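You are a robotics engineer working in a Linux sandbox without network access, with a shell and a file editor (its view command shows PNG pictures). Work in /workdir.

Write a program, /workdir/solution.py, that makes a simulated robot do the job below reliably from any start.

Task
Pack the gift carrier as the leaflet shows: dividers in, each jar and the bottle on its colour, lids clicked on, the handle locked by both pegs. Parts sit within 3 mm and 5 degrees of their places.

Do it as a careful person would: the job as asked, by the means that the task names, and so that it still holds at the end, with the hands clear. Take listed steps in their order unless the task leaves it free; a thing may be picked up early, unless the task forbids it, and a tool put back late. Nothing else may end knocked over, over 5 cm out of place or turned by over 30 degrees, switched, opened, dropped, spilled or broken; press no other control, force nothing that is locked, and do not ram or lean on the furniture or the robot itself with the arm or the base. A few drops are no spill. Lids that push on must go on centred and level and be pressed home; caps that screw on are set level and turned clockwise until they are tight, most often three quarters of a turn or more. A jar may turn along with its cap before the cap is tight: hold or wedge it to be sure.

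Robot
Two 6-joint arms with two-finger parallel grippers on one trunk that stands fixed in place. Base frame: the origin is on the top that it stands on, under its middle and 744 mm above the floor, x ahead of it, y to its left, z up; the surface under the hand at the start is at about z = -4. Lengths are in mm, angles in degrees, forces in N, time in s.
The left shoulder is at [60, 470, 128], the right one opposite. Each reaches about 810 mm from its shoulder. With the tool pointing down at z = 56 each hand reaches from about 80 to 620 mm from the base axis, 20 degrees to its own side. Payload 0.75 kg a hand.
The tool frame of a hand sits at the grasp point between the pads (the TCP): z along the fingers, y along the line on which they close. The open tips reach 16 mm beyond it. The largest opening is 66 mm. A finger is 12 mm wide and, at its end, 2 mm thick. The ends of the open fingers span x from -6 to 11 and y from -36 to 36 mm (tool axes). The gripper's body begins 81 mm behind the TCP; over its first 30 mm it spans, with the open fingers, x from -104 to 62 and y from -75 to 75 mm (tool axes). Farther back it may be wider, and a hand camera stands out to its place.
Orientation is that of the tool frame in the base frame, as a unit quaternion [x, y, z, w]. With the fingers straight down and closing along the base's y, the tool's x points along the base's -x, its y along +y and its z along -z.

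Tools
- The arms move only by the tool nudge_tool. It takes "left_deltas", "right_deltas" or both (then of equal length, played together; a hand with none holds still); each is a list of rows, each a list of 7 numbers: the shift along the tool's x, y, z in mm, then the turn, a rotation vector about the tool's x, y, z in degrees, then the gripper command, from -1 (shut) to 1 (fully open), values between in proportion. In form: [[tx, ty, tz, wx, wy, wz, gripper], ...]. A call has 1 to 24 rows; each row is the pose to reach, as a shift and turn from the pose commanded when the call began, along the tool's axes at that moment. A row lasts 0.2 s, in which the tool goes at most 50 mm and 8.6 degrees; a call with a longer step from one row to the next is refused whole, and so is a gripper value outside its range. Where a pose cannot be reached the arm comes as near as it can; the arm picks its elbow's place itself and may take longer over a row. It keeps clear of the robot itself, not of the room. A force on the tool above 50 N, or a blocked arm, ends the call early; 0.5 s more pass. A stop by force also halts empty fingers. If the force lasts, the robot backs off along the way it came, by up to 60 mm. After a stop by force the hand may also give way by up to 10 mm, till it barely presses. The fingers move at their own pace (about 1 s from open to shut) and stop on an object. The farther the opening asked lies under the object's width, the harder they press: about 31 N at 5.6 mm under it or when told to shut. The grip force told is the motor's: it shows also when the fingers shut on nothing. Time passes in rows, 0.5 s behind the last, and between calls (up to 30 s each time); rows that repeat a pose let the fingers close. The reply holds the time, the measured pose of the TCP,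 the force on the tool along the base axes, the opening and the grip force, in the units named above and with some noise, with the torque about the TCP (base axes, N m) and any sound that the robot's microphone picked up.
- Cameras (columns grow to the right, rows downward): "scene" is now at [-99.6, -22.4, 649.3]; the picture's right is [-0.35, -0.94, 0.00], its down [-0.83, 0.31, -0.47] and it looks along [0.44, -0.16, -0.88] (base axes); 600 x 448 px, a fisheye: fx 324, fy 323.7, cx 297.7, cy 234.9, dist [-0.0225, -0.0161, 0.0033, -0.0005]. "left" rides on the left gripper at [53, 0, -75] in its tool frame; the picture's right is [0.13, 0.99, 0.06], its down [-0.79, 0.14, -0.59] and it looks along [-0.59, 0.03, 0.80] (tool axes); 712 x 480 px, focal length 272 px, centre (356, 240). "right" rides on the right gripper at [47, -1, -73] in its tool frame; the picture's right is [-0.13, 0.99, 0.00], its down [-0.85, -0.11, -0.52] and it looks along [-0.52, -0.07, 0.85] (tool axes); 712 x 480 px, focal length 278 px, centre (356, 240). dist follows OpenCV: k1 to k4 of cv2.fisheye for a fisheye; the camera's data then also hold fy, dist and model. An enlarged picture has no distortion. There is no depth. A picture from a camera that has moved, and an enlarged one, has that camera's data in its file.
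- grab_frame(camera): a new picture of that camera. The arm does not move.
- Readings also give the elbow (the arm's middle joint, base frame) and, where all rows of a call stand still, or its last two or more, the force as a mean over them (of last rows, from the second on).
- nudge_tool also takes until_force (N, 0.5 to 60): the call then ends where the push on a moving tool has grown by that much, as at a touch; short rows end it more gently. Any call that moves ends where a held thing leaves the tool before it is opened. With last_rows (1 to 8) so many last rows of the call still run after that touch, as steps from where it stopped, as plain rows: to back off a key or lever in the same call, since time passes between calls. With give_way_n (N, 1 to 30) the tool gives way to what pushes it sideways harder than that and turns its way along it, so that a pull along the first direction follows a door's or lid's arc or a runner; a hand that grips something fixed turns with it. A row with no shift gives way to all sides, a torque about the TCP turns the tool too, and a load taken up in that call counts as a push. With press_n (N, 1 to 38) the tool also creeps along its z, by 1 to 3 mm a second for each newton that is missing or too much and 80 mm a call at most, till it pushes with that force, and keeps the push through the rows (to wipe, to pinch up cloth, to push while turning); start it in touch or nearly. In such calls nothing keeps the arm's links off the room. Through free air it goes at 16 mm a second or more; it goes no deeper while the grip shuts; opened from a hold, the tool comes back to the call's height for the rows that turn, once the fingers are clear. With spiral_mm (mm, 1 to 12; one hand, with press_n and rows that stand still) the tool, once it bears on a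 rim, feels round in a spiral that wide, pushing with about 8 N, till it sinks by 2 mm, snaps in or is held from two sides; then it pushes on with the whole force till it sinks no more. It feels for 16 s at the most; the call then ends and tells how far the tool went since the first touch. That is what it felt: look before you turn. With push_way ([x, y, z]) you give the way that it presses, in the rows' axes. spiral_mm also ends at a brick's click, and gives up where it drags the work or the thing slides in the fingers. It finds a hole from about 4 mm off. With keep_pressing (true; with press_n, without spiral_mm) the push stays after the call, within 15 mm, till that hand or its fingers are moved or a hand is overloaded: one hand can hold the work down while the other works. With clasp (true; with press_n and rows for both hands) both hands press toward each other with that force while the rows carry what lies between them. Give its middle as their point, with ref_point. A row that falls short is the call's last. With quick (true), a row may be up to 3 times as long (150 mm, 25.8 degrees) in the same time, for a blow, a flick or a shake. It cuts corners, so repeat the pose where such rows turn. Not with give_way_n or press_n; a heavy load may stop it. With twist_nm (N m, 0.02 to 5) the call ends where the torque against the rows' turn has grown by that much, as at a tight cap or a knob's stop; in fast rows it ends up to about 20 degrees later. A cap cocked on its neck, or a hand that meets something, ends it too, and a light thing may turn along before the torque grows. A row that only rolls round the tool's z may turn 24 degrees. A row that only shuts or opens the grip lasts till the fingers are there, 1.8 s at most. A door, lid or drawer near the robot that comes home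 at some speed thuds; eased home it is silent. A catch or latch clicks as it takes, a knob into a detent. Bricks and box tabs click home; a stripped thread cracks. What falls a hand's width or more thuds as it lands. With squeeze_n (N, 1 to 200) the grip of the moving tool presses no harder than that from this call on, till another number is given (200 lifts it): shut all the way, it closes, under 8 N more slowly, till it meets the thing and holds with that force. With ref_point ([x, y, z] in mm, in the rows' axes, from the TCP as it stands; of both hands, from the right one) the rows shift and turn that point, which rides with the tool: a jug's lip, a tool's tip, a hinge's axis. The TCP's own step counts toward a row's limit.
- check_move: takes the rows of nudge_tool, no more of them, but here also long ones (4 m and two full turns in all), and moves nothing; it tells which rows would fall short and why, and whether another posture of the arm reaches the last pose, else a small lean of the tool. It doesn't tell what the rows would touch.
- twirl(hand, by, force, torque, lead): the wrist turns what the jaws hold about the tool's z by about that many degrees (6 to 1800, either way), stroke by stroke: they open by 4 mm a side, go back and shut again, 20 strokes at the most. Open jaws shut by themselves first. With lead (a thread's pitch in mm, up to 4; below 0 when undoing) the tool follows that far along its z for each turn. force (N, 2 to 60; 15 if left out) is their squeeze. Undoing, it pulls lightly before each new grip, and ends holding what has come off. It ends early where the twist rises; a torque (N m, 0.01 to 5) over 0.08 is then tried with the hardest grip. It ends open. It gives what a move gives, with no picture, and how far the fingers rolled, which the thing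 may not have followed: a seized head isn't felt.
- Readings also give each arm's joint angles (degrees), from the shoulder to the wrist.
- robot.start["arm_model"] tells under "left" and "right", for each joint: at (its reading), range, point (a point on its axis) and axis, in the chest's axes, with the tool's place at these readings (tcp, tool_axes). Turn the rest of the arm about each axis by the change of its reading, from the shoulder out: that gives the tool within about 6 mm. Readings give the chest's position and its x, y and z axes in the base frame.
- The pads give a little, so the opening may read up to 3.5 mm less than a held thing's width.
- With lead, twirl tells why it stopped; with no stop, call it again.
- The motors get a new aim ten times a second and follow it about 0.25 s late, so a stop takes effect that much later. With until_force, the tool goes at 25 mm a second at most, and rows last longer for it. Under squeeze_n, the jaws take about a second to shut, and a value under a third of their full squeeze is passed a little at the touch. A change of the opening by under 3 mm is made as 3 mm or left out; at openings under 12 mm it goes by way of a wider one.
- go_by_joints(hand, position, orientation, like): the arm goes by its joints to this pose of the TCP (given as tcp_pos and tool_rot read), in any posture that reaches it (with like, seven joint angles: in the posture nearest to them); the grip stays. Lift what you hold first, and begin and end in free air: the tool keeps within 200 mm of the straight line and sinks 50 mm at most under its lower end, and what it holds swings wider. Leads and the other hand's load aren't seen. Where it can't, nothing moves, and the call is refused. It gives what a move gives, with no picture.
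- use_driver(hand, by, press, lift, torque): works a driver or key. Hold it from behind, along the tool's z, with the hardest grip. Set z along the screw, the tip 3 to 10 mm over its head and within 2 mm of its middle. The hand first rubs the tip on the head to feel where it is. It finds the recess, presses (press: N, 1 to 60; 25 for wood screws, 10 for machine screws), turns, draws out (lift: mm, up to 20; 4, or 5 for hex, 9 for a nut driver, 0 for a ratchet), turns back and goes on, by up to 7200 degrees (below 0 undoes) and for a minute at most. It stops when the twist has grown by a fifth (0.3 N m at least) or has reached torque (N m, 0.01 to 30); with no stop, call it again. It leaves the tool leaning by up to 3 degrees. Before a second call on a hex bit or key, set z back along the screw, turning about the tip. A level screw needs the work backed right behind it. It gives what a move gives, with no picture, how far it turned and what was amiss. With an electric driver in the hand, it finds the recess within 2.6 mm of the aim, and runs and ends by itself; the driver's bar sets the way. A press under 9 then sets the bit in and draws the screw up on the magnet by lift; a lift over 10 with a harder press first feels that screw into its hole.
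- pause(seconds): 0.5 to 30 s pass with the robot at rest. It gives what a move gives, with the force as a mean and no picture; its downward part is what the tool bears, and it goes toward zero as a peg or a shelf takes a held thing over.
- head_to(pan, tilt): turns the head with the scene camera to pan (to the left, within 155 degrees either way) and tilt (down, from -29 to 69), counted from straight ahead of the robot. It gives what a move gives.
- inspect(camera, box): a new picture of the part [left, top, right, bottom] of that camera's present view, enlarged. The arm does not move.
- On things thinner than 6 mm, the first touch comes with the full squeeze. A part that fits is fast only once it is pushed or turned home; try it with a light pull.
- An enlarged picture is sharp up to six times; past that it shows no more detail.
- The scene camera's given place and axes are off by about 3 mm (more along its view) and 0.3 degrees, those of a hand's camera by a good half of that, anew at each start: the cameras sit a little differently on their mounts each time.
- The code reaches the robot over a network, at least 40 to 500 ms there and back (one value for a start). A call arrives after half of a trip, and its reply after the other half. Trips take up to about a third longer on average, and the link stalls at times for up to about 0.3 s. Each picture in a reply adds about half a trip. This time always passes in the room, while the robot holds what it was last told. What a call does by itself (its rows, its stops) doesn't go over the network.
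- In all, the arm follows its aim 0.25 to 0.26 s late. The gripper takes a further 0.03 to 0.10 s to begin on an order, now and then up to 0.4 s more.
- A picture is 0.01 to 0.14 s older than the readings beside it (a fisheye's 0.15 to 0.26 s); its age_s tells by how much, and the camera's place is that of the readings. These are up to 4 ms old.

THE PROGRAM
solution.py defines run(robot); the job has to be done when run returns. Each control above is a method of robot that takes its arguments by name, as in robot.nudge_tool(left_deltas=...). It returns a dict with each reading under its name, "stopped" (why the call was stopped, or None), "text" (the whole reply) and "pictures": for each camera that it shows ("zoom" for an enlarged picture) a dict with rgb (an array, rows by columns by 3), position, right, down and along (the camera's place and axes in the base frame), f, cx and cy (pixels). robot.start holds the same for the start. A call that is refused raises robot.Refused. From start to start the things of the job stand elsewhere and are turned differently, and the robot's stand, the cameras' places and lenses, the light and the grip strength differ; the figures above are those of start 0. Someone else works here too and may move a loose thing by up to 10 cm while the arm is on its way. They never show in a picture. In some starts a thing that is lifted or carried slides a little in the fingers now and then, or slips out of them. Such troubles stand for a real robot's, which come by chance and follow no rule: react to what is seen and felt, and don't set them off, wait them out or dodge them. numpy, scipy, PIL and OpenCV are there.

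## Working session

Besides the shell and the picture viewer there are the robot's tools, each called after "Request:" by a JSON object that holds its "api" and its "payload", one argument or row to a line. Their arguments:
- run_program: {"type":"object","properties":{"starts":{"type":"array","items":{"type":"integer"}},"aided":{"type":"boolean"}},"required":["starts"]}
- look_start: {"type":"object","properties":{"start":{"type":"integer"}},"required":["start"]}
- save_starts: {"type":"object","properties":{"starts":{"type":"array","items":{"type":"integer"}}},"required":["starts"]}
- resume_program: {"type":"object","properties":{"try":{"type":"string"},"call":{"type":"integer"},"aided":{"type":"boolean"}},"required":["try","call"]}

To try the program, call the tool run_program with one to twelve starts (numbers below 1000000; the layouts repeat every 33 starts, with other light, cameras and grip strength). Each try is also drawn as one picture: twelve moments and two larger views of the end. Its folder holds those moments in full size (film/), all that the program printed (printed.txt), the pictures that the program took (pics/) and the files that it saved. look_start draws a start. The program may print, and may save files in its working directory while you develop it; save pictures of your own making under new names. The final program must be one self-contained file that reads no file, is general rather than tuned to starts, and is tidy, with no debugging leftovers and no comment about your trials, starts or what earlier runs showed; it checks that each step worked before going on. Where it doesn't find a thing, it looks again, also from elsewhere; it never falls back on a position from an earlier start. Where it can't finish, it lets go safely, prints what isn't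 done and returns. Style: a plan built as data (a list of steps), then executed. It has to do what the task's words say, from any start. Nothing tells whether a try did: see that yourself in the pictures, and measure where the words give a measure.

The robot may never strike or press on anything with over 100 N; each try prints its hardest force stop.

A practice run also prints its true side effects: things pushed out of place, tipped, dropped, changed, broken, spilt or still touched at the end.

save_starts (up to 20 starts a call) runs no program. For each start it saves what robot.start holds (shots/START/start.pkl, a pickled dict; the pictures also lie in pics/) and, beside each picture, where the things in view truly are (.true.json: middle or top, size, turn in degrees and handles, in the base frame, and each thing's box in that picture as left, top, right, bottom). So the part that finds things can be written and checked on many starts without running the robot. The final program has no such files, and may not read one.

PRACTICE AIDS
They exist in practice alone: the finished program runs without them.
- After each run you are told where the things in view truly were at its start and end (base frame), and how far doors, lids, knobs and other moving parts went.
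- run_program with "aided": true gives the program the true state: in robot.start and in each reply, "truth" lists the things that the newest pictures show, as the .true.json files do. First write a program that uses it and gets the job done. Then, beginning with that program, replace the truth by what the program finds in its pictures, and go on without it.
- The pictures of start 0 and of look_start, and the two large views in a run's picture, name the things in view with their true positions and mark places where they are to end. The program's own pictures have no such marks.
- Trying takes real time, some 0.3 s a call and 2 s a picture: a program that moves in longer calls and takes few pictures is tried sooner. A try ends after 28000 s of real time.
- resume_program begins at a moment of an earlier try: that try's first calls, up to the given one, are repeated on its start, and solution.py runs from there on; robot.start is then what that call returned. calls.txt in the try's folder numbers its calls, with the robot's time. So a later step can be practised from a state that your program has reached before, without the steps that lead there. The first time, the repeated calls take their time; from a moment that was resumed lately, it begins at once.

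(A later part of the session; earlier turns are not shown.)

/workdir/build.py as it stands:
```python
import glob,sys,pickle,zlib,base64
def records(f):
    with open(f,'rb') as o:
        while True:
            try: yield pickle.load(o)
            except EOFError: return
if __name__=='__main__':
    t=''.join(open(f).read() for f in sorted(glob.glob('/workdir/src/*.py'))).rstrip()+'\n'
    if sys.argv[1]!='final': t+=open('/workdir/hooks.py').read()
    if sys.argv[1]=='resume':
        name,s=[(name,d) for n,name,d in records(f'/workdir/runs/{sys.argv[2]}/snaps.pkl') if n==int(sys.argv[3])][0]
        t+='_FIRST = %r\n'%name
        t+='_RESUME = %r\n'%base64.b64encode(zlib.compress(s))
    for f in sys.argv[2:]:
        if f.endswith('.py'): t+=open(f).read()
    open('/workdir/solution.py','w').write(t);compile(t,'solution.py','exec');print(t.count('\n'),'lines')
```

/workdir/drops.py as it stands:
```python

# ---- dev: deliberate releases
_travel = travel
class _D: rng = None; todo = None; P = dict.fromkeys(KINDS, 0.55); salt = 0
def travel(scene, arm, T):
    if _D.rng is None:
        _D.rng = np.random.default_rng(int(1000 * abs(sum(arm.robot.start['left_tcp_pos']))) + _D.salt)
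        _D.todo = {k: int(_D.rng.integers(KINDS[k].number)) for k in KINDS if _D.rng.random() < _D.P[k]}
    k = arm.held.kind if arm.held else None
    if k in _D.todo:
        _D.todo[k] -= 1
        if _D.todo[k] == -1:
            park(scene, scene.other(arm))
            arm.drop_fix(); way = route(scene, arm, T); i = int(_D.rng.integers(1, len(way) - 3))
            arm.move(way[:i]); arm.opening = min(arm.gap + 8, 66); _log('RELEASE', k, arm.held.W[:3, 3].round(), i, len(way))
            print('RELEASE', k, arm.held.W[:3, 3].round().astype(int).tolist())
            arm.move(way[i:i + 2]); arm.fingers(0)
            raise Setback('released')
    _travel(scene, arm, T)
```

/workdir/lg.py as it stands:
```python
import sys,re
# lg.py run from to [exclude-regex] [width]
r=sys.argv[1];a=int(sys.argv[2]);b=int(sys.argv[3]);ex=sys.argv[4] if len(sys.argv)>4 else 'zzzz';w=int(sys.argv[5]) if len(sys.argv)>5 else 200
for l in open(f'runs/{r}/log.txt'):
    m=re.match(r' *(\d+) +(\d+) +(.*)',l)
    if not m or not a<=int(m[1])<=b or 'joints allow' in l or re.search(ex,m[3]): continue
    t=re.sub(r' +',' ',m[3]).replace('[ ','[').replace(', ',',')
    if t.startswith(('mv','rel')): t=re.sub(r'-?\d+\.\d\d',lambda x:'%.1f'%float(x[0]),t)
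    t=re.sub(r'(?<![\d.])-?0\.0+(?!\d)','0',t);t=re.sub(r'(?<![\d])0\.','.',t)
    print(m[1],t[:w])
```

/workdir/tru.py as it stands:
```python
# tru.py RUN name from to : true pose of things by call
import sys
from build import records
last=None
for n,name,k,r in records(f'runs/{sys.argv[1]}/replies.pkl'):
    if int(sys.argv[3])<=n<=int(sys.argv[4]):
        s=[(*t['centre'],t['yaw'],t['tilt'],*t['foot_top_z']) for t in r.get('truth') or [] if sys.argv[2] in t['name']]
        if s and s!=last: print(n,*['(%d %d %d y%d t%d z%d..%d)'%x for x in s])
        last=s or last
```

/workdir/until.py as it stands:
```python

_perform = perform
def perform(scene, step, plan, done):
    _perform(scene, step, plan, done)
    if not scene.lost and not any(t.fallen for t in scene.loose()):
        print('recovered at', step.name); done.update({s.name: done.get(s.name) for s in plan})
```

Request:
{"api": "resume_program", "payload": {
  "try": "031_start45",
  "call": 797,
  "aided": true
}}

```text
start 45: the program ran to its end; ended at 1126 s after 77 calls; force stops 0; side effects: none; picture: runs/032_start45/film.png
truly, at the start (base frame, mm): gift carrier middle [304.0, -9.0, 23.0], turned -89.0 degrees; long divider middle [182.0, 182.0, 22.0], turned 69.0 degrees; short divider middle [141.0, 198.0, 22.0], turned 69.0 degrees; short divider middle [101.0, 213.0, 22.0], turned 69.0 degrees; star anise jar middle [472.0, -194.0, 33.0], turned -92.0 degrees; cinnamon jar middle [407.0, -410.0, 33.0], turned -29.0 degrees; cardamom jar middle [321.0, -379.0, 33.0], turned 103.0 degrees; clove jar middle [324.0, -186.0, 33.0], turned -5.0 degrees; coriander jar middle [401.0, -191.0, 33.0], turned -89.0 degrees; fish sauce bottle middle [308.0, -308.0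, 50.0], turned -46.0 degrees; carrying handle middle [481.0, 159.0, 67.0], turned -101.0 degrees; locking peg middle [323.0, 200.0, 8.0], turned -137.0 degrees; locking peg middle [147.0, -325.0, 8.0], turned 169.0 degrees; jar lid middle [136.0, -188.0, 8.0], turned 37.0 degrees; jar lid middle [190.0, -266.0, 8.0], turned -78.0 degrees; jar lid middle [206.0, 438.0, 8.0], turned -176.0 degrees
truly, at the end (base frame, mm): gift carrier middle [305.0, -9.0, 23.0], turned -89.0 degrees; long divider middle [305.0, -9.0, 29.0], turned 91.0 degrees; short divider middle [305.0, -42.0, 29.0], turned -179.0 degrees; short divider middle [304.0, 24.0, 29.0], turned 1.0 degrees; star anise jar middle [270.0, 54.0, 44.0], turned -75.0 degrees; cinnamon jar middle [272.0, -12.0, 44.0], turned 11.0 degrees; cardamom jar middle [273.0, -76.0, 44.0], turned 97.0 degrees; clove jar middle [336.0, 56.0, 44.0], turned -1.0 degrees; coriander jar middle [339.0, -73.0, 44.0], turned -78.0 degrees; fish sauce bottle middle [338.0, -9.0, 61.0], turned -165.0 degrees; carrying handle middle [304.0, -8.0, 76.0], turned -89.0 degrees; locking peg middle [302.0, 119.0, 29.0], turned 91.0 degrees; locking peg middle [307.0, -136.0, 29.0], turned -89.0 degrees; jar lid middle [272.0, -12.0, 74.0], turned 3.0 degrees; jar lid middle [273.0, -76.0, 74.0], turned -76.0 degrees; jar lid middle [339.0, -73.0, 74.0], turned -86.0 degrees
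recovered at peg 2
calls 77 cpu 8
```

```bash
cd /workdir && python3 build.py resume 031_start39 608 until.py
```

```text
2480 lines
```

Request:
{"api": "resume_program", "payload": {
  "try": "031_start39",
  "call": 608,
  "aided": true
}}

```text
start 39: the program ran to its end; ended at 933 s after 65 calls; force stops 0; side effects: none; picture: runs/033_start39/film.png
truly, at the start (base frame, mm): gift carrier middle [183.0, 8.0, 15.0], turned -97.0 degrees; long divider middle [119.0, 263.0, 14.0], turned 80.0 degrees; short divider middle [82.0, 270.0, 14.0], turned 80.0 degrees; short divider middle [46.0, 277.0, 14.0], turned 80.0 degrees; star anise jar middle [206.0, -184.0, 24.0], turned -91.0 degrees; cinnamon jar middle [169.0, -250.0, 24.0], turned -155.0 degrees; cardamom jar middle [327.0, -386.0, 24.0], turned -111.0 degrees; clove jar middle [294.0, -168.0, 24.0], turned -101.0 degrees; coriander jar middle [207.0, -382.0, 24.0], turned 81.0 degrees; fish sauce bottle middle [371.0, -298.0, 38.0], turned 175.0 degrees; carrying handle middle [365.0, 138.0, 53.0], turned -81.0 degrees; locking peg middle [292.0, -18.0, 2.0], turned -63.0 degrees; locking peg middle [137.0, -139.0, 2.0], turned 112.0 degrees; jar lid middle [24.0, -153.0, 2.0], turned -102.0 degrees; jar lid middle [221.0, 384.0, 2.0], turned 23.0 degrees; jar lid middle [23.0, -272.0, 2.0], turned -73.0 degrees
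truly, at the end (base frame, mm): gift carrier middle [183.0, 8.0, 15.0], turned -97.0 degrees; long divider middle [183.0, 8.0, 20.0], turned 83.0 degrees; short divider middle [186.0, 36.0, 20.0], turned 173.0 degrees; short divider middle [180.0, -20.0, 20.0], turned 173.0 degrees; star anise jar middle [162.0, 67.0, 33.0], turned -45.0 degrees; cinnamon jar middle [155.0, 11.0, 33.0], turned -172.0 degrees; cardamom jar middle [149.0, -43.0, 33.0], turned -88.0 degrees; clove jar middle [217.0, 59.0, 33.0], turned -108.0 degrees; coriander jar middle [205.0, -52.0, 33.0], turned 90.0 degrees; fish sauce bottle middle [211.0, 5.0, 48.0], turned 129.0 degrees; carrying handle middle [184.0, 8.0, 61.0], turned -97.0 degrees; locking peg middle [292.0, -18.0, 2.0], turned -63.0 degrees; locking peg middle [137.0, -139.0, 2.0], turned 112.0 degrees; jar lid middle [217.0, 59.0, 59.0], turned -95.0 degrees; jar lid middle [162.0, 67.0, 59.0], turned 0.0 degrees; jar lid middle [155.0, 11.0, 59.0], turned -140.0 degrees
recovered at handle
calls 65 cpu 5
```

```bash
cd /workdir && python3 build.py resume 031_start41 362 until.py
```

```text
2480 lines
```

Request:
{"api": "resume_program", "payload": {
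  "try": "031_start41",
  "call": 362,
  "aided": true
}}

```text
start 41: the program ran to its end; ended at 569 s after 80 calls; force stops 0; side effects: none; picture: runs/034_start41/film.png
truly, at the start (base frame, mm): gift carrier middle [326.0, 40.0, 20.0], turned -96.0 degrees; long divider middle [366.0, 280.0, 19.0], turned 83.0 degrees; short divider middle [325.0, 285.0, 19.0], turned 83.0 degrees; short divider middle [284.0, 290.0, 19.0], turned 83.0 degrees; star anise jar middle [401.0, -291.0, 30.0], turned -113.0 degrees; cinnamon jar middle [265.0, -324.0, 30.0], turned -89.0 degrees; cardamom jar middle [378.0, -205.0, 30.0], turned -88.0 degrees; clove jar middle [325.0, -141.0, 30.0], turned -160.0 degrees; coriander jar middle [488.0, -257.0, 30.0], turned -90.0 degrees; fish sauce bottle middle [306.0, -237.0, 46.0], turned 7.0 degrees; carrying handle middle [432.0, 155.0, 62.0], turned -83.0 degrees; locking peg middle [135.0, -82.0, 6.0], turned 154.0 degrees; locking peg middle [433.0, -74.0, 6.0], turned -156.0 degrees; jar lid middle [258.0, 384.0, 6.0], turned -100.0 degrees; jar lid middle [241.0, -155.0, 6.0], turned -75.0 degrees; jar lid middle [104.0, -171.0, 6.0], turned -135.0 degrees
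truly, at the end (base frame, mm): gift carrier middle [326.0, 39.0, 20.0], turned -96.0 degrees; long divider middle [326.0, 39.0, 25.0], turned 84.0 degrees; short divider middle [330.0, 69.0, 25.0], turned 174.0 degrees; short divider middle [323.0, 8.0, 25.0], turned 174.0 degrees; star anise jar middle [302.0, 105.0, 40.0], turned -75.0 degrees; cinnamon jar middle [296.0, 42.0, 40.0], turned -94.0 degrees; cardamom jar middle [289.0, -18.0, 40.0], turned -85.0 degrees; clove jar middle [359.0, 102.0, 40.0], turned -135.0 degrees; coriander jar middle [347.0, -29.0, 40.0], turned -75.0 degrees; fish sauce bottle middle [356.0, 36.0, 56.0], turned -179.0 degrees; carrying handle middle [59.0, 175.0, 62.0], turned -45.0 degrees; locking peg middle [135.0, -82.0, 6.0], turned 154.0 degrees; locking peg middle [433.0, -74.0, 6.0], turned -156.0 degrees; jar lid middle [258.0, 384.0, 6.0], turned -100.0 degrees; jar lid middle [241.0, -155.0, 6.0], turned -75.0 degrees; jar lid middle [104.0, -171.0, 6.0], turned -135.0 degrees
recovered at bottle
calls 80 cpu 15
```

```bash
cd /workdir && python3 build.py resume 031_start38 275 until.py
```

```text
2480 lines
```

Request:
{"api": "resume_program", "payload": {
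  "try": "031_start38",
  "call": 275,
  "aided": true
}}

```text
start 38: the program ran to its end; ended at 781 s after 380 calls; force stops 0; side effects: none; picture: runs/035_start38/film.png
truly, at the start (base frame, mm): gift carrier middle [271.0, 44.0, 15.0], turned -87.0 degrees; long divider middle [311.0, 274.0, 14.0], turned 93.0 degrees; short divider middle [269.0, 271.0, 14.0], turned 93.0 degrees; short divider middle [228.0, 269.0, 14.0], turned 93.0 degrees; star anise jar middle [321.0, -198.0, 24.0], turned -74.0 degrees; cinnamon jar middle [410.0, -105.0, 24.0], turned -74.0 degrees; clove jar middle [319.0, -358.0, 24.0], turned 88.0 degrees; cardamom jar middle [464.0, -207.0, 24.0], turned -114.0 degrees; coriander jar middle [304.0, -126.0, 24.0], turned 22.0 degrees; fish sauce bottle middle [476.0, -316.0, 41.0], turned -32.0 degrees; carrying handle middle [377.0, 231.0, 58.0], turned -92.0 degrees; locking peg middle [208.0, -170.0, 0.0], turned 130.0 degrees; locking peg middle [216.0, -294.0, 0.0], turned 111.0 degrees; jar lid middle [111.0, 326.0, 0.0], turned 5.0 degrees; jar lid middle [237.0, -236.0, 0.0], turned 62.0 degrees; jar lid middle [186.0, 381.0, 0.0], turned -71.0 degrees
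truly, at the end (base frame, mm): gift carrier middle [271.0, 44.0, 15.0], turned -87.0 degrees; long divider middle [271.0, 44.0, 20.0], turned 92.0 degrees; short divider middle [272.0, 13.0, 20.0], turned -178.0 degrees; short divider middle [270.0, 76.0, 20.0], turned -177.0 degrees; star anise jar middle [237.0, 106.0, 35.0], turned -43.0 degrees; cinnamon jar middle [239.0, 42.0, 35.0], turned -79.0 degrees; clove jar middle [243.0, -19.0, 35.0], turned 123.0 degrees; cardamom jar middle [299.0, 107.0, 35.0], turned -53.0 degrees; coriander jar middle [305.0, -17.0, 35.0], turned 18.0 degrees; fish sauce bottle middle [303.0, 45.0, 51.0], turned -16.0 degrees; carrying handle middle [271.0, 44.0, 66.0], turned -87.0 degrees; locking peg middle [208.0, -170.0, 0.0], turned 130.0 degrees; locking peg middle [216.0, -294.0, 0.0], turned 111.0 degrees; jar lid middle [305.0, -17.0, 64.0], turned -82.0 degrees; jar lid middle [243.0, -19.0, 64.0], turned 64.0 degrees; jar lid middle [299.0, 107.0, 64.0], turned 38.0 degrees
jar 3: the right arm was stopped: stopped in row 6 (right hand): the held thing left the tool; the commanded pose is now the measured one
recovered at handle
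calls 380 cpu 34
```

```bash
cd /workdir && n=$(grep SETBACK runs/035_start38/log.txt | head -1 | awk '{print $1}'); python3 lg.py 035_start38 $((n-14)) $((n+1)) 'carrier\[|frame\[|TEXT' 150; ./py tru.py 035_start38 anise $((n-14)) $((n+3)); cp -r src tmp/src_v5; sed -i 's/salt = 0/salt = 1/' drops.py; python3 build.py dev drops.py
```

```text
21 FOUND handle [423.00 284.00 56.00] lean 0
21 scene carrier@[267,43,-9] leaflet@[520,-30,-10] bottle@[471,-319,-10] jar@[300,-127,-9]h52 jar@[459,-210,-9]h106 lid@[232,-237,-10] lid@[109,327,-10] 
21 >search_table
21 >perform jar 3
21 >take right jar@[355,-58,14] cost 14.2 tilt 48 seat q[35,45,70,39,82,-102]
22 mv 21 [402.3 -93.6 84.6] miss [.4 .8 2.2] [.3 .2 .1] gap 58.5
22 >locate right jar@[355,-58,14]
24 fit [23,24] jar .67/204 | jar[-.2 .3 -.3 .4 .3 0] tool[.1 .1 0 -.1 -.1 0]
24 fit [23,24] jar .67/204 | jar[-.1 .1 -.1 .1 .1 0] tool[.1 0 0 0 -.2 0]
25 fit [23,25] jar .74/227 | jar[-3.4 -2.4 1.3 0 0 0]
25 fit [23,25] lid .78/132 | lid[3.0 3.7 1.2 0 0 0]
25 fit [23,25] lid .74/135 | lid[-.7 .2 1.1 0 0 0]
26 mv 4 [398.4 -94.1 64.7] miss [.6 -1.0 -.8] [-.1 0 -.5] gap 58.5
27 mv 7 [390.8 -95.5 24.6] miss [.8 -1.2 -.7] [-.1 -.1 .2] gap 58.5
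28 mv 1 [390.8 -95.5 24.6] miss [-1.0 -.6 -2.3] [-.1 .1 .3] gap 58.5
29 mv 1 [390.8 -95.5 24.6] miss [-.4 -.2 .5] [-.1 -.1 .1] gap 58.5
30 fingers 0 44.5
31 mv 6 [392.0 -95.0 56.1] miss [-.3 -.3 -.1] [-.3 .2 -.2] gap 0
31 SETBACK the right arm was stopped: stopped in row 6 (right hand): the held thing left the tool; the commanded pose is now the measured one
31 >recover
17 (381 -81 14 y-138 t90 z-13..41)
30 (382 -80 15 y-138 t90 z-12..42)
31 (375 -93 15 y-135 t90 z-16..45)
2491 lines
```

Request:
{"api": "run_program", "payload": {
  "starts": [52,35,36,37,40,42,43,47,49,50,51],
  "aided": true
}}

```text
start 52: the program ran to its end; ended at 1274 s after 1128 calls; force stops 0; side effects: none; picture: runs/036_start52/film.png
truly, at the start (base frame, mm): gift carrier middle [205.0, -24.0, 17.0], turned 83.0 degrees; long divider middle [199.0, 261.0, 16.0], turned 142.0 degrees; short divider middle [173.0, 228.0, 16.0], turned 142.0 degrees; short divider middle [146.0, 195.0, 16.0], turned 142.0 degrees; star anise jar middle [408.0, -164.0, 26.0], turned -75.0 degrees; cinnamon jar middle [271.0, -176.0, 26.0], turned -88.0 degrees; clove jar middle [289.0, -275.0, 26.0], turned 110.0 degrees; cardamom jar middle [404.0, -319.0, 26.0], turned -76.0 degrees; coriander jar middle [246.0, -390.0, 26.0], turned -69.0 degrees; fish sauce bottle middle [341.0, -156.0, 43.0], turned -38.0 degrees; carrying handle middle [322.0, 203.0, 60.0], turned -82.0 degrees; locking peg middle [46.0, 314.0, 2.0], turned 22.0 degrees; locking peg middle [110.0, -309.0, 2.0], turned -177.0 degrees; jar lid middle [72.0, -204.0, 2.0], turned -75.0 degrees; jar lid middle [148.0, -254.0, 2.0], turned -112.0 degrees; jar lid middle [365.0, 378.0, 2.0], turned 17.0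 degrees
truly, at the end (base frame, mm): gift carrier middle [205.0, -25.0, 17.0], turned 83.0 degrees; long divider middle [205.0, -25.0, 22.0], turned 83.0 degrees; short divider middle [201.0, -57.0, 22.0], turned 173.0 degrees; short divider middle [209.0, 7.0, 22.0], turned 173.0 degrees; star anise jar middle [230.0, -91.0, 37.0], turned -64.0 degrees; cinnamon jar middle [236.0, -31.0, 37.0], turned -106.0 degrees; clove jar middle [244.0, 34.0, 37.0], turned 118.0 degrees; cardamom jar middle [164.0, -85.0, 37.0], turned -84.0 degrees; coriander jar middle [180.0, 42.0, 37.0], turned -91.0 degrees; fish sauce bottle middle [173.0, -21.0, 54.0], turned 81.0 degrees; carrying handle middle [206.0, -25.0, 69.0], turned -97.0 degrees; locking peg middle [221.0, 100.0, 23.0], turned 83.0 degrees; locking peg middle [190.0, -150.0, 23.0], turned -97.0 degrees; jar lid middle [230.0, -91.0, 67.0], turned -113.0 degrees; jar lid middle [236.0, -31.0, 67.0], turned -132.0 degrees; jar lid middle [180.0, 42.0, 67.0], turned -118.0 degrees
RELEASE jar [402, -123, 57]
jar 1: released
RELEASE bottle [211, -45, 87]
bottle: released
lid 2: the lid does not go in
lid 3: the lid is not where it was seen
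RELEASE handle [334, 88, 58]
handle: released
handle: the handle is not where it was seen
handle: the handle is not where it was seen
The carrier is packed and its handle is locked.
calls 1128 cpu 99

start 35: the program ran to its end; ended at 565 s after 318 calls; force stops 0; side effects: none; picture: runs/036_start35/film.png
truly, at the start (base frame, mm): gift carrier middle [204.0, -13.0, 20.0], turned -90.0 degrees; long divider middle [230.0, 261.0, 18.0], turned 80.0 degrees; short divider middle [188.0, 268.0, 18.0], turned 80.0 degrees; short divider middle [120.0, 284.0, 14.0], turned 81.0 degrees; star anise jar middle [327.0, -330.0, 29.0], turned -99.0 degrees; cinnamon jar middle [220.0, -179.0, 29.0], turned -167.0 degrees; clove jar middle [171.0, -360.0, 29.0], turned -109.0 degrees; cardamom jar middle [300.0, -260.0, 29.0], turned -100.0 degrees; coriander jar middle [238.0, -250.0, 29.0], turned 45.0 degrees; fish sauce bottle middle [297.0, -191.0, 46.0], turned -114.0 degrees; carrying handle middle [349.0, 116.0, 63.0], turned -95.0 degrees; locking peg middle [8.0, -148.0, 5.0], turned -156.0 degrees; locking peg middle [287.0, 309.0, 5.0], turned 84.0 degrees; jar lid middle [0.0, 343.0, 4.0], turned 117.0 degrees; jar lid middle [75.0, -238.0, 4.0], turned -100.0 degrees; jar lid middle [-74.0, -262.0, 4.0], turned -176.0 degrees
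truly, at the end (base frame, mm): gift carrier middle [204.0, -13.0, 20.0], turned -90.0 degrees; long divider middle [221.0, 29.0, 35.0], turned 79.0 degrees; short divider middle [187.0, 269.0, 18.0], turned 80.0 degrees; short divider middle [120.0, 284.0, 14.0], turned 81.0 degrees; star anise jar middle [327.0, -330.0, 29.0], turned -99.0 degrees; cinnamon jar middle [220.0, -179.0, 29.0], turned -167.0 degrees; clove jar middle [171.0, -360.0, 29.0], turned -109.0 degrees; cardamom jar middle [300.0, -260.0, 29.0], turned -100.0 degrees; coriander jar middle [238.0, -250.0, 29.0], turned 45.0 degrees; fish sauce bottle middle [297.0, -191.0, 46.0], turned -114.0 degrees; carrying handle middle [349.0, 116.0, 63.0], turned -95.0 degrees; locking peg middle [8.0, -148.0, 5.0], turned -156.0 degrees; locking peg middle [287.0, 309.0, 5.0], turned 84.0 degrees; jar lid middle [0.0, 343.0, 4.0], turned 117.0 degrees; jar lid middle [75.0, -238.0, 4.0], turned -100.0 degrees; jar lid middle [-74.0, -262.0, 4.0], turned -176.0 degrees
RELEASE long divider [228, 76, 59]
long divider: released
long divider: no long divider for it is to be seen
long divider: no long divider for it is to be seen
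long divider: no long divider for it is to be seen
long divider: no long divider for it is to be seen
long divider: no long divider for it is to be seen
long divider: no long divider for it is to be seen
long divider: no long divider for it is to be seen
Not done: long divider, short divider 1, short divider 2, jar 1, jar 2, jar 3, jar 4, jar 5, bottle, lid 1, lid 2, lid 3, lid 4, lid 5, check of the cells, handle, peg 1, peg 2, last check
calls 318 cpu 141

start 36: the program ran to its end; ended at 649 s after 385 calls; force stops 0; side effects: none; picture: runs/036_start36/film.png
truly, at the start (base frame, mm): gift carrier middle [219.0, 52.0, 18.0], turned -99.0 degrees; long divider middle [219.0, 261.0, 17.0], turned 71.0 degrees; short divider middle [184.0, 273.0, 17.0], turned 71.0 degrees; short divider middle [149.0, 285.0, 17.0], turned 71.0 degrees; star anise jar middle [232.0, -289.0, 26.0], turned 19.0 degrees; cinnamon jar middle [413.0, -235.0, 26.0], turned -88.0 degrees; cardamom jar middle [404.0, -305.0, 26.0], turned -67.0 degrees; clove jar middle [270.0, -183.0, 26.0], turned -109.0 degrees; coriander jar middle [358.0, -133.0, 26.0], turned 169.0 degrees; fish sauce bottle middle [365.0, -395.0, 41.0], turned 129.0 degrees; carrying handle middle [406.0, 67.0, 56.0], turned -103.0 degrees; locking peg middle [96.0, -189.0, 5.0], turned -65.0 degrees; jar lid middle [173.0, -135.0, 5.0], turned 90.0 degrees; jar lid middle [315.0, 293.0, 5.0], turned -123.0 degrees; jar lid middle [64.0, -233.0, 5.0], turned 69.0 degrees; jar lid middle [391.0, -76.0, 5.0], turned 69.0 degrees
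truly, at the end (base frame, mm): gift carrier middle [219.0, 50.0, 18.0], turned -99.0 degrees; long divider middle [219.0, 50.0, 22.0], turned -99.0 degrees; short divider middle [77.0, 178.0, 1.0], turned 91.0 degrees; short divider middle [216.0, 22.0, 22.0], turned -9.0 degrees; star anise jar middle [232.0, -289.0, 26.0], turned 19.0 degrees; cinnamon jar middle [413.0, -235.0, 26.0], turned -88.0 degrees; cardamom jar middle [404.0, -305.0, 26.0], turned -67.0 degrees; clove jar middle [270.0, -183.0, 26.0], turned -109.0 degrees; coriander jar middle [358.0, -133.0, 26.0], turned 169.0 degrees; fish sauce bottle middle [365.0, -395.0, 41.0], turned 129.0 degrees; carrying handle middle [406.0, 67.0, 56.0], turned -103.0 degrees; locking peg middle [96.0, -189.0, 5.0], turned -65.0 degrees; locking peg middle [458.0, -15.0, 5.0], turned 89.0 degrees; jar lid middle [173.0, -135.0, 5.0], turned 90.0 degrees; jar lid middle [315.0, 293.0, 5.0], turned -123.0 degrees; jar lid middle [64.0, -233.0, 5.0], turned 69.0 degrees
RELEASE long divider [218, 239, 62]
long divider: released
RELEASE short divider [189, 259, 63]
short divider 2: released
short divider 2: no short divider for it is to be seen
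short divider 2: no short divider for it is to be seen
short divider 2: no short divider for it is to be seen
short divider 2: no short divider for it is to be seen
short divider 2: the short divider is not where it was seen
short divider 2: the short divider is not where it was seen
short divider 2: the fingers did not shut on the short divider
Not done: short divider 2, jar 1, jar 2, jar 3, jar 4, jar 5, bottle, lid 1, lid 2, lid 3, lid 4, lid 5, check of the cells, handle, peg 1, peg 2, last check
calls 385 cpu 106

start 37: the program ran to its end; ended at 931 s after 743 calls; force stops 0; side effects: none; picture: runs/036_start37/film.png
truly, at the start (base frame, mm): gift carrier middle [291.0, 27.0, 18.0], turned -92.0 degrees; long divider middle [236.0, 258.0, 17.0], turned 108.0 degrees; short divider middle [198.0, 245.0, 17.0], turned 108.0 degrees; short divider middle [160.0, 232.0, 17.0], turned 108.0 degrees; star anise jar middle [387.0, -262.0, 27.0], turned 162.0 degrees; cinnamon jar middle [363.0, -155.0, 27.0], turned -86.0 degrees; clove jar middle [444.0, -361.0, 27.0], turned -59.0 degrees; cardamom jar middle [449.0, -186.0, 27.0], turned 42.0 degrees; coriander jar middle [271.0, -283.0, 27.0], turned -94.0 degrees; fish sauce bottle middle [212.0, -359.0, 43.0], turned -11.0 degrees; carrying handle middle [396.0, 200.0, 59.0], turned -83.0 degrees; locking peg middle [443.0, -75.0, 4.0], turned 61.0 degrees; locking peg middle [192.0, -188.0, 4.0], turned 102.0 degrees; jar lid middle [112.0, -66.0, 3.0], turned -55.0 degrees; jar lid middle [472.0, 386.0, 3.0], turned -91.0 degrees; jar lid middle [84.0, -296.0, 3.0], turned 173.0 degrees
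truly, at the end (base frame, mm): gift carrier middle [291.0, 27.0, 18.0], turned -92.0 degrees; long divider middle [291.0, 27.0, 23.0], turned 88.0 degrees; short divider middle [291.0, -3.0, 23.0], turned 178.0 degrees; short divider middle [292.0, 57.0, 23.0], turned 178.0 degrees; star anise jar middle [263.0, 89.0, 37.0], turned -169.0 degrees; cinnamon jar middle [261.0, 30.0, 37.0], turned -94.0 degrees; clove jar middle [259.0, -31.0, 37.0], turned -30.0 degrees; cardamom jar middle [323.0, 86.0, 37.0], turned 90.0 degrees; coriander jar middle [320.0, -34.0, 37.0], turned -96.0 degrees; fish sauce bottle middle [321.0, 26.0, 53.0], turned -103.0 degrees; carrying handle middle [291.0, 27.0, 67.0], turned -92.0 degrees; locking peg middle [294.0, 146.0, 23.0], turned 88.0 degrees; locking peg middle [288.0, -91.0, 23.0], turned -92.0 degrees; jar lid middle [259.0, -31.0, 65.0], turned -87.0 degrees; jar lid middle [261.0, 30.0, 65.0], turned -122.0 degrees; jar lid middle [320.0, -34.0, 65.0], turned 63.0 degrees
RELEASE short divider [201, 241, 60]
short divider 1: released
RELEASE jar [416, -54, 57]
jar 5: released
RELEASE lid [88, -294, 76]
lid 4: released
The carrier is packed and its handle is locked.
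calls 743 cpu 70

start 40: the program ran to its end; ended at 1007 s after 830 calls; force stops 0; side effects: none; picture: runs/036_start40/film.png
truly, at the start (base frame, mm): gift carrier middle [261.0, -2.0, 11.0], turned -93.0 degrees; long divider middle [233.0, 274.0, 10.0], turned 54.0 degrees; short divider middle [203.0, 296.0, 10.0], turned 54.0 degrees; short divider middle [173.0, 317.0, 10.0], turned 54.0 degrees; star anise jar middle [345.0, -402.0, 19.0], turned 146.0 degrees; cinnamon jar middle [314.0, -230.0, 19.0], turned -133.0 degrees; clove jar middle [279.0, -320.0, 19.0], turned -20.0 degrees; cardamom jar middle [469.0, -202.0, 19.0], turned -11.0 degrees; coriander jar middle [367.0, -202.0, 19.0], turned -170.0 degrees; fish sauce bottle middle [445.0, -329.0, 34.0], turned -74.0 degrees; carrying handle middle [397.0, 128.0, 49.0], turned -88.0 degrees; locking peg middle [154.0, -222.0, -2.0], turned -78.0 degrees; locking peg middle [453.0, -136.0, -2.0], turned -80.0 degrees; jar lid middle [258.0, 476.0, -2.0], turned -107.0 degrees; jar lid middle [224.0, -219.0, -2.0], turned 162.0 degrees; jar lid middle [114.0, -278.0, -2.0], turned -58.0 degrees
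truly, at the end (base frame, mm): gift carrier middle [261.0, -1.0, 11.0], turned -92.0 degrees; long divider middle [262.0, -2.0, 15.0], turned 88.0 degrees; short divider middle [261.0, -29.0, 15.0], turned 178.0 degrees; short divider middle [263.0, 26.0, 15.0], turned -2.0 degrees; star anise jar middle [236.0, 55.0, 28.0], turned -178.0 degrees; cinnamon jar middle [234.0, 0.0, 28.0], turned -85.0 degrees; clove jar middle [231.0, -56.0, 28.0], turned -6.0 degrees; cardamom jar middle [291.0, 52.0, 28.0], turned -13.0 degrees; coriander jar middle [286.0, -59.0, 28.0], turned -172.0 degrees; fish sauce bottle middle [289.0, -3.0, 43.0], turned -54.0 degrees; carrying handle middle [261.0, -2.0, 56.0], turned -93.0 degrees; locking peg middle [257.0, -111.0, 16.0], turned -92.0 degrees; locking peg middle [266.0, 108.0, 16.0], turned 88.0 degrees; jar lid middle [234.0, 0.0, 54.0], turned -153.0 degrees; jar lid middle [231.0, -56.0, 54.0], turned 145.0 degrees; jar lid middle [286.0, -59.0, 54.0], turned -90.0 degrees
RELEASE long divider [273, 72, 54]
long divider: released
RELEASE short divider [283, 23, 55]
short divider 1: released
jar 2: the jar is not where it was seen
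RELEASE jar [426, -91, 52]
jar 5: released
RELEASE lid [376, -50, 116]
lid 5: released
The carrier is packed and its handle is locked.
calls 830 cpu 84

start 42: the program ran to its end; ended at 1724 s after 1618 calls; force stops 0; side effects: none; picture: runs/036_start42/film.png
truly, at the start (base frame, mm): gift carrier middle [273.0, 31.0, 16.0], turned -85.0 degrees; long divider middle [339.0, 266.0, 15.0], turned 79.0 degrees; short divider middle [300.0, 274.0, 15.0], turned 79.0 degrees; short divider middle [261.0, 281.0, 15.0], turned 79.0 degrees; star anise jar middle [448.0, -347.0, 25.0], turned -86.0 degrees; cinnamon jar middle [176.0, -246.0, 25.0], turned 16.0 degrees; clove jar middle [295.0, -179.0, 25.0], turned 9.0 degrees; cardamom jar middle [312.0, -297.0, 25.0], turned -93.0 degrees; coriander jar middle [426.0, -223.0, 25.0], turned -153.0 degrees; fish sauce bottle middle [353.0, -251.0, 41.0], turned 22.0 degrees; carrying handle middle [424.0, 153.0, 57.0], turned -100.0 degrees; locking peg middle [195.0, 415.0, 2.0], turned 21.0 degrees; locking peg middle [240.0, -195.0, 2.0], turned 17.0 degrees; jar lid middle [142.0, -165.0, 1.0], turned 58.0 degrees; jar lid middle [502.0, 304.0, 1.0], turned -93.0 degrees; jar lid middle [172.0, -345.0, 1.0], turned -69.0 degrees
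truly, at the end (base frame, mm): gift carrier middle [204.0, 54.0, 16.0], turned -84.0 degrees; long divider middle [204.0, 54.0, 21.0], turned -85.0 degrees; short divider middle [207.0, 24.0, 21.0], turned -175.0 degrees; short divider middle [201.0, 83.0, 21.0], turned -174.0 degrees; star anise jar middle [174.0, 106.0, 35.0], turned 84.0 degrees; cinnamon jar middle [174.0, 51.0, 35.0], turned -1.0 degrees; clove jar middle [180.0, -9.0, 35.0], turned 17.0 degrees; cardamom jar middle [228.0, 117.0, 35.0], turned -35.0 degrees; coriander jar middle [240.0, -3.0, 35.0], turned -147.0 degrees; fish sauce bottle middle [234.0, 57.0, 51.0], turned -168.0 degrees; carrying handle middle [427.0, 153.0, 57.0], turned -98.0 degrees; locking peg middle [195.0, 415.0, 2.0], turned 21.0 degrees; locking peg middle [240.0, -195.0, 2.0], turned 17.0 degrees; jar lid middle [174.0, 51.0, 63.0], turned 34.0 degrees; jar lid middle [60.0, 206.0, 1.0], turned 139.0 degrees; jar lid middle [172.0, -345.0, 1.0], turned -69.0 degrees
RELEASE long divider [340, 265, 57]
long divider: released
long divider: the left arm was stopped: stopped in row 5 (left hand): the held thing left the tool; the commanded pose is now the measured one
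long divider: the carrier is not where it was seen
RELEASE jar [441, -328, 86]
jar 3: released
jar 3: the jar is not where it was seen
jar 3: the jar is not where it was seen
jar 3: the jar is not where it was seen
jar 3: the jar is not where it was seen
jar 3: the right arm fell short of a pose
RELEASE bottle [276, 43, 68]
bottle: released
lid 3: the lid does not go in
lid 3: the lid does not go in
lid 3: the lid does not go in
lid 3: the lid does not go in
lid 3: the lid does not go in
lid 3: the lid does not go in
lid 3: the lid does not go in
lid 3: the lid does not go in
Not done: lid 3, lid 4, lid 5, check of the cells, handle, peg 1, peg 2, last check
calls 1618 cpu 149

start 43: the program ran to its end; ended at 1229 s after 805 calls; force stops 0; side effects: none; picture: runs/036_start43/film.png
truly, at the start (base frame, mm): gift carrier middle [271.0, 23.0, 12.0], turned -94.0 degrees; long divider middle [330.0, 243.0, 11.0], turned 114.0 degrees; short divider middle [294.0, 227.0, 11.0], turned 114.0 degrees; short divider middle [258.0, 211.0, 11.0], turned 114.0 degrees; star anise jar middle [333.0, -141.0, 21.0], turned -103.0 degrees; cinnamon jar middle [331.0, -214.0, 21.0], turned 177.0 degrees; clove jar middle [310.0, -327.0, 21.0], turned 112.0 degrees; cardamom jar middle [229.0, -329.0, 21.0], turned 30.0 degrees; coriander jar middle [406.0, -355.0, 21.0], turned -35.0 degrees; fish sauce bottle middle [458.0, -255.0, 36.0], turned -63.0 degrees; carrying handle middle [417.0, 158.0, 52.0], turned -95.0 degrees; locking peg middle [241.0, 404.0, -2.0], turned 159.0 degrees; locking peg middle [151.0, -248.0, -2.0], turned -121.0 degrees; jar lid middle [115.0, -108.0, -2.0], turned -64.0 degrees; jar lid middle [204.0, 457.0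, -2.0], turned -49.0 degrees; jar lid middle [188.0, -466.0, -2.0], turned -120.0 degrees
truly, at the end (base frame, mm): gift carrier middle [271.0, 23.0, 12.0], turned -94.0 degrees; long divider middle [271.0, 24.0, 17.0], turned 86.0 degrees; short divider middle [269.0, -6.0, 17.0], turned 176.0 degrees; short divider middle [274.0, 52.0, 17.0], turned 176.0 degrees; star anise jar middle [247.0, 84.0, 30.0], turned -91.0 degrees; cinnamon jar middle [242.0, 25.0, 30.0], turned 137.0 degrees; clove jar middle [237.0, -34.0, 30.0], turned 130.0 degrees; cardamom jar middle [305.0, 80.0, 30.0], turned -178.0 degrees; coriander jar middle [297.0, -38.0, 30.0], turned -9.0 degrees; fish sauce bottle middle [301.0, 21.0, 46.0], turned -41.0 degrees; carrying handle middle [272.0, 23.0, 60.0], turned -94.0 degrees; locking peg middle [280.0, 139.0, 17.0], turned 86.0 degrees; locking peg middle [263.0, -92.0, 17.0], turned -94.0 degrees; jar lid middle [242.0, 25.0, 58.0], turned -98.0 degrees; jar lid middle [297.0, -38.0, 58.0], turned 142.0 degrees; jar lid middle [305.0, 80.0, 58.0], turned 162.0 degrees
RELEASE jar [350, -41, 68]
jar 2: released
jar 5: the right arm was stopped: stopped in row 8 (right hand): the held thing left the tool; the commanded pose is now the measured one
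RELEASE lid [394, -166, 71]
lid 1: released
lid 1: the lid is not where it was seen
lid 3: jar 3 is 2.9 mm and 0.0 degrees off its place
handle: the left arm was stopped: stopped in row 5 (left hand): the held thing left the tool; the commanded pose is now the measured one
The carrier is packed and its handle is locked.
calls 805 cpu 80

start 47: the program ran to its end; ended at 1298 s after 939 calls; force stops 0; side effects: none; picture: runs/036_start47/film.png
truly, at the start (base frame, mm): gift carrier middle [268.0, 5.0, 15.0], turned -97.0 degrees; long divider middle [306.0, 219.0, 14.0], turned 84.0 degrees; short divider middle [268.0, 223.0, 14.0], turned 84.0 degrees; short divider middle [231.0, 227.0, 14.0], turned 84.0 degrees; star anise jar middle [367.0, -247.0, 24.0], turned -120.0 degrees; cinnamon jar middle [281.0, -334.0, 24.0], turned -132.0 degrees; clove jar middle [382.0, -147.0, 24.0], turned -30.0 degrees; cardamom jar middle [280.0, -224.0, 24.0], turned -155.0 degrees; coriander jar middle [225.0, -174.0, 24.0], turned -85.0 degrees; fish sauce bottle middle [168.0, -378.0, 39.0], turned 145.0 degrees; carrying handle middle [396.0, 133.0, 54.0], turned -107.0 degrees; locking peg middle [100.0, 295.0, 2.0], turned 138.0 degrees; locking peg middle [322.0, 360.0, 2.0], turned 112.0 degrees; jar lid middle [101.0, -107.0, 2.0], turned -110.0 degrees; jar lid middle [189.0, -285.0, 2.0], turned -89.0 degrees; jar lid middle [88.0, -286.0, 2.0], turned 5.0 degrees
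truly, at the end (base frame, mm): gift carrier middle [267.0, 3.0, 15.0], turned -97.0 degrees; long divider middle [267.0, 3.0, 20.0], turned 83.0 degrees; short divider middle [264.0, -24.0, 20.0], turned 173.0 degrees; short divider middle [270.0, 32.0, 20.0], turned 173.0 degrees; star anise jar middle [245.0, 60.0, 33.0], turned -91.0 degrees; cinnamon jar middle [239.0, 6.0, 33.0], turned -131.0 degrees; clove jar middle [233.0, -49.0, 33.0], turned 16.0 degrees; cardamom jar middle [300.0, 54.0, 33.0], turned -148.0 degrees; coriander jar middle [287.0, -56.0, 33.0], turned -115.0 degrees; fish sauce bottle middle [292.0, 3.0, 48.0], turned -80.0 degrees; carrying handle middle [267.0, 3.0, 61.0], turned -97.0 degrees; locking peg middle [280.0, 114.0, 20.0], turned 83.0 degrees; locking peg middle [255.0, -107.0, 20.0], turned -97.0 degrees; jar lid middle [239.0, 6.0, 59.0], turned -154.0 degrees; jar lid middle [233.0, -49.0, 59.0], turned -86.0 degrees; jar lid middle [300.0, 54.0, 59.0], turned 104.0 degrees
RELEASE long divider [292, 87, 60]
long divider: released
RELEASE jar [268, -74, 56]
jar 1: released
jar 3: the right arm was stopped: stopped in row 5 (right hand): the held thing left the tool; the commanded pose is now the measured one
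jar 5: the jar is not where it was seen
RELEASE lid [92, -107, 53]
lid 2: released
RELEASE handle [375, 36, 60]
handle: released
RELEASE peg [185, 210, 30]
peg 1: released
last check: bottle is 4.3 mm and 0.0 degrees off its place
bottle: no hand can take the bottle to its place
bottle: no hand can take the bottle to its place
bottle: no hand can take the bottle to its place
bottle: no hand can take the bottle to its place
bottle: no hand can take the bottle to its place
bottle: no hand can take the bottle to its place
bottle: no hand can take the bottle to its place
bottle: no hand can take the bottle to its place
Not done: bottle, last check
calls 939 cpu 109

start 49: the program ran to its end; ended at 1069 s after 779 calls; force stops 0; side effects: none; picture: runs/036_start49/film.png
truly, at the start (base frame, mm): gift carrier middle [285.0, 85.0, 14.0], turned -93.0 degrees; long divider middle [350.0, 310.0, 13.0], turned 97.0 degrees; short divider middle [310.0, 305.0, 13.0], turned 97.0 degrees; short divider middle [270.0, 300.0, 13.0], turned 97.0 degrees; star anise jar middle [199.0, -348.0, 23.0], turned -114.0 degrees; cinnamon jar middle [315.0, -103.0, 23.0], turned -126.0 degrees; cardamom jar middle [337.0, -337.0, 23.0], turned -149.0 degrees; clove jar middle [264.0, -212.0, 23.0], turned 115.0 degrees; coriander jar middle [364.0, -223.0, 23.0], turned 13.0 degrees; fish sauce bottle middle [432.0, -124.0, 39.0], turned -156.0 degrees; carrying handle middle [416.0, 248.0, 55.0], turned -91.0 degrees; locking peg middle [406.0, 95.0, 0.0], turned 58.0 degrees; locking peg middle [381.0, 461.0, 0.0], turned -165.0 degrees; jar lid middle [118.0, 3.0, 0.0], turned -25.0 degrees; jar lid middle [101.0, -130.0, 0.0], turned -43.0 degrees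; jar lid middle [65.0, -231.0, 0.0], turned -101.0 degrees
truly, at the end (base frame, mm): gift carrier middle [285.0, 85.0, 14.0], turned -93.0 degrees; long divider middle [286.0, 85.0, 19.0], turned 86.0 degrees; short divider middle [287.0, 114.0, 19.0], turned 177.0 degrees; short divider middle [284.0, 55.0, 19.0], turned 177.0 degrees; star anise jar middle [260.0, 147.0, 33.0], turned -77.0 degrees; cinnamon jar middle [255.0, 87.0, 33.0], turned -116.0 degrees; cardamom jar middle [252.0, 26.0, 33.0], turned -137.0 degrees; clove jar middle [319.0, 144.0, 33.0], turned 111.0 degrees; coriander jar middle [312.0, 22.0, 33.0], turned 16.0 degrees; fish sauce bottle middle [316.0, 82.0, 49.0], turned 100.0 degrees; carrying handle middle [286.0, 85.0, 63.0], turned -93.0 degrees; locking peg middle [279.0, -34.0, 20.0], turned -93.0 degrees; locking peg middle [292.0, 203.0, 20.0], turned 87.0 degrees; jar lid middle [252.0, 26.0, 61.0], turned -1.0 degrees; jar lid middle [255.0, 87.0, 61.0], turned -88.0 degrees; jar lid middle [312.0, 22.0, 61.0], turned -151.0 degrees
jar 3: the jar is not where it was seen
RELEASE bottle [444, -9, 50]
bottle: released
RELEASE lid [232, 34, 84]
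lid 2: released
The carrier is packed and its handle is locked.
calls 779 cpu 84

start 50: the program ran to its end; ended at 1526 s after 890 calls; force stops 0; side effects: none; picture: runs/036_start50/film.png
truly, at the start (base frame, mm): gift carrier middle [256.0, -20.0, 14.0], turned -87.0 degrees; long divider middle [222.0, 212.0, 13.0], turned 72.0 degrees; short divider middle [182.0, 225.0, 13.0], turned 72.0 degrees; short divider middle [141.0, 238.0, 13.0], turned 72.0 degrees; star anise jar middle [451.0, -394.0, 23.0], turned -56.0 degrees; cinnamon jar middle [255.0, -360.0, 23.0], turned -102.0 degrees; clove jar middle [281.0, -263.0, 23.0], turned -80.0 degrees; cardamom jar middle [313.0, -173.0, 23.0], turned 54.0 degrees; coriander jar middle [413.0, -146.0, 23.0], turned -46.0 degrees; fish sauce bottle middle [432.0, -257.0, 41.0], turned 165.0 degrees; carrying handle middle [400.0, 191.0, 58.0], turned -109.0 degrees; locking peg middle [120.0, 351.0, -1.0], turned -67.0 degrees; locking peg middle [297.0, 369.0, -1.0], turned 116.0 degrees; jar lid middle [108.0, -2.0, -1.0], turned 96.0 degrees; jar lid middle [208.0, -245.0, -1.0], turned 81.0 degrees; jar lid middle [78.0, -335.0, -1.0], turned -39.0 degrees
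truly, at the end (base frame, mm): gift carrier middle [256.0, -20.0, 14.0], turned -87.0 degrees; long divider middle [257.0, -20.0, 19.0], turned 93.0 degrees; short divider middle [259.0, -52.0, 19.0], turned -177.0 degrees; short divider middle [255.0, 12.0, 19.0], turned -177.0 degrees; star anise jar middle [221.0, 42.0, 34.0], turned -15.0 degrees; cinnamon jar middle [225.0, -21.0, 34.0], turned -76.0 degrees; clove jar middle [227.0, -86.0, 34.0], turned -69.0 degrees; cardamom jar middle [285.0, 46.0, 34.0], turned 17.0 degrees; coriander jar middle [295.0, -86.0, 34.0], turned -32.0 degrees; fish sauce bottle middle [289.0, -18.0, 51.0], turned -169.0 degrees; carrying handle middle [400.0, 191.0, 58.0], turned -109.0 degrees; locking peg middle [120.0, 351.0, -1.0], turned -67.0 degrees; locking peg middle [297.0, 369.0, -1.0], turned 116.0 degrees; jar lid middle [225.0, -21.0, 64.0], turned 55.0 degrees; jar lid middle [227.0, -86.0, 64.0], turned 68.0 degrees; jar lid middle [327.0, -211.0, -1.0], turned -60.0 degrees
RELEASE long divider [256, 76, 55]
long divider: released
long divider: no long divider for it is to be seen
RELEASE lid [253, -85, 100]
lid 2: released
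lid 4: the lid does not go in
lid 4: the lid is not where it was seen
lid 4: the lid is not where it was seen
lid 4: the lid is not where it was seen
lid 4: the lid is not where it was seen
lid 4: the lid is not where it was seen
lid 4: the lid is not where it was seen
lid 4: the lid is not where it was seen
Not done: lid 4, lid 5, check of the cells, handle, peg 1, peg 2, last check
calls 890 cpu 172

start 51: the program ran to its end; ended at 997 s after 758 calls; force stops 0; side effects: none; picture: runs/036_start51/film.png
truly, at the start (base frame, mm): gift carrier middle [263.0, -65.0, 20.0], turned -97.0 degrees; long divider middle [322.0, 154.0, 19.0], turned 104.0 degrees; short divider middle [283.0, 144.0, 19.0], turned 104.0 degrees; short divider middle [244.0, 135.0, 19.0], turned 104.0 degrees; star anise jar middle [291.0, -220.0, 29.0], turned -77.0 degrees; cinnamon jar middle [281.0, -306.0, 29.0], turned -126.0 degrees; clove jar middle [418.0, -252.0, 29.0], turned 97.0 degrees; cardamom jar middle [391.0, -439.0, 29.0], turned -32.0 degrees; coriander jar middle [375.0, -349.0, 29.0], turned -69.0 degrees; fish sauce bottle middle [329.0, -458.0, 45.0], turned 116.0 degrees; carrying handle middle [439.0, 105.0, 61.0], turned -106.0 degrees; locking peg middle [283.0, 279.0, 6.0], turned 77.0 degrees; locking peg middle [108.0, -120.0, 6.0], turned -79.0 degrees; jar lid middle [394.0, 318.0, 6.0], turned 118.0 degrees; jar lid middle [98.0, -238.0, 6.0], turned 169.0 degrees; jar lid middle [183.0, -399.0, 6.0], turned -58.0 degrees
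truly, at the end (base frame, mm): gift carrier middle [263.0, -67.0, 20.0], turned -97.0 degrees; long divider middle [264.0, -67.0, 25.0], turned 83.0 degrees; short divider middle [267.0, -37.0, 25.0], turned 173.0 degrees; short divider middle [260.0, -96.0, 25.0], turned -7.0 degrees; star anise jar middle [241.0, -2.0, 39.0], turned -32.0 degrees; cinnamon jar middle [233.0, -62.0, 39.0], turned -117.0 degrees; clove jar middle [226.0, -123.0, 39.0], turned 98.0 degrees; cardamom jar middle [301.0, -11.0, 39.0], turned 5.0 degrees; coriander jar middle [286.0, -129.0, 39.0], turned -62.0 degrees; fish sauce bottle middle [293.0, -71.0, 55.0], turned 168.0 degrees; carrying handle middle [262.0, -67.0, 70.0], turned -97.0 degrees; locking peg middle [277.0, 52.0, 26.0], turned 83.0 degrees; locking peg middle [248.0, -185.0, 26.0], turned -97.0 degrees; jar lid middle [241.0, -2.0, 67.0], turned 77.0 degrees; jar lid middle [233.0, -62.0, 67.0], turned -124.0 degrees; jar lid middle [301.0, -11.0, 67.0], turned 55.0 degrees
RELEASE bottle [327, -461, 39]
bottle: released
RELEASE lid [140, -167, 90]
lid 2: released
RELEASE handle [430, 17, 60]
handle: released
peg 2: the peg is not where it was seen
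The carrier is packed and its handle is locked.
calls 758 cpu 80
```

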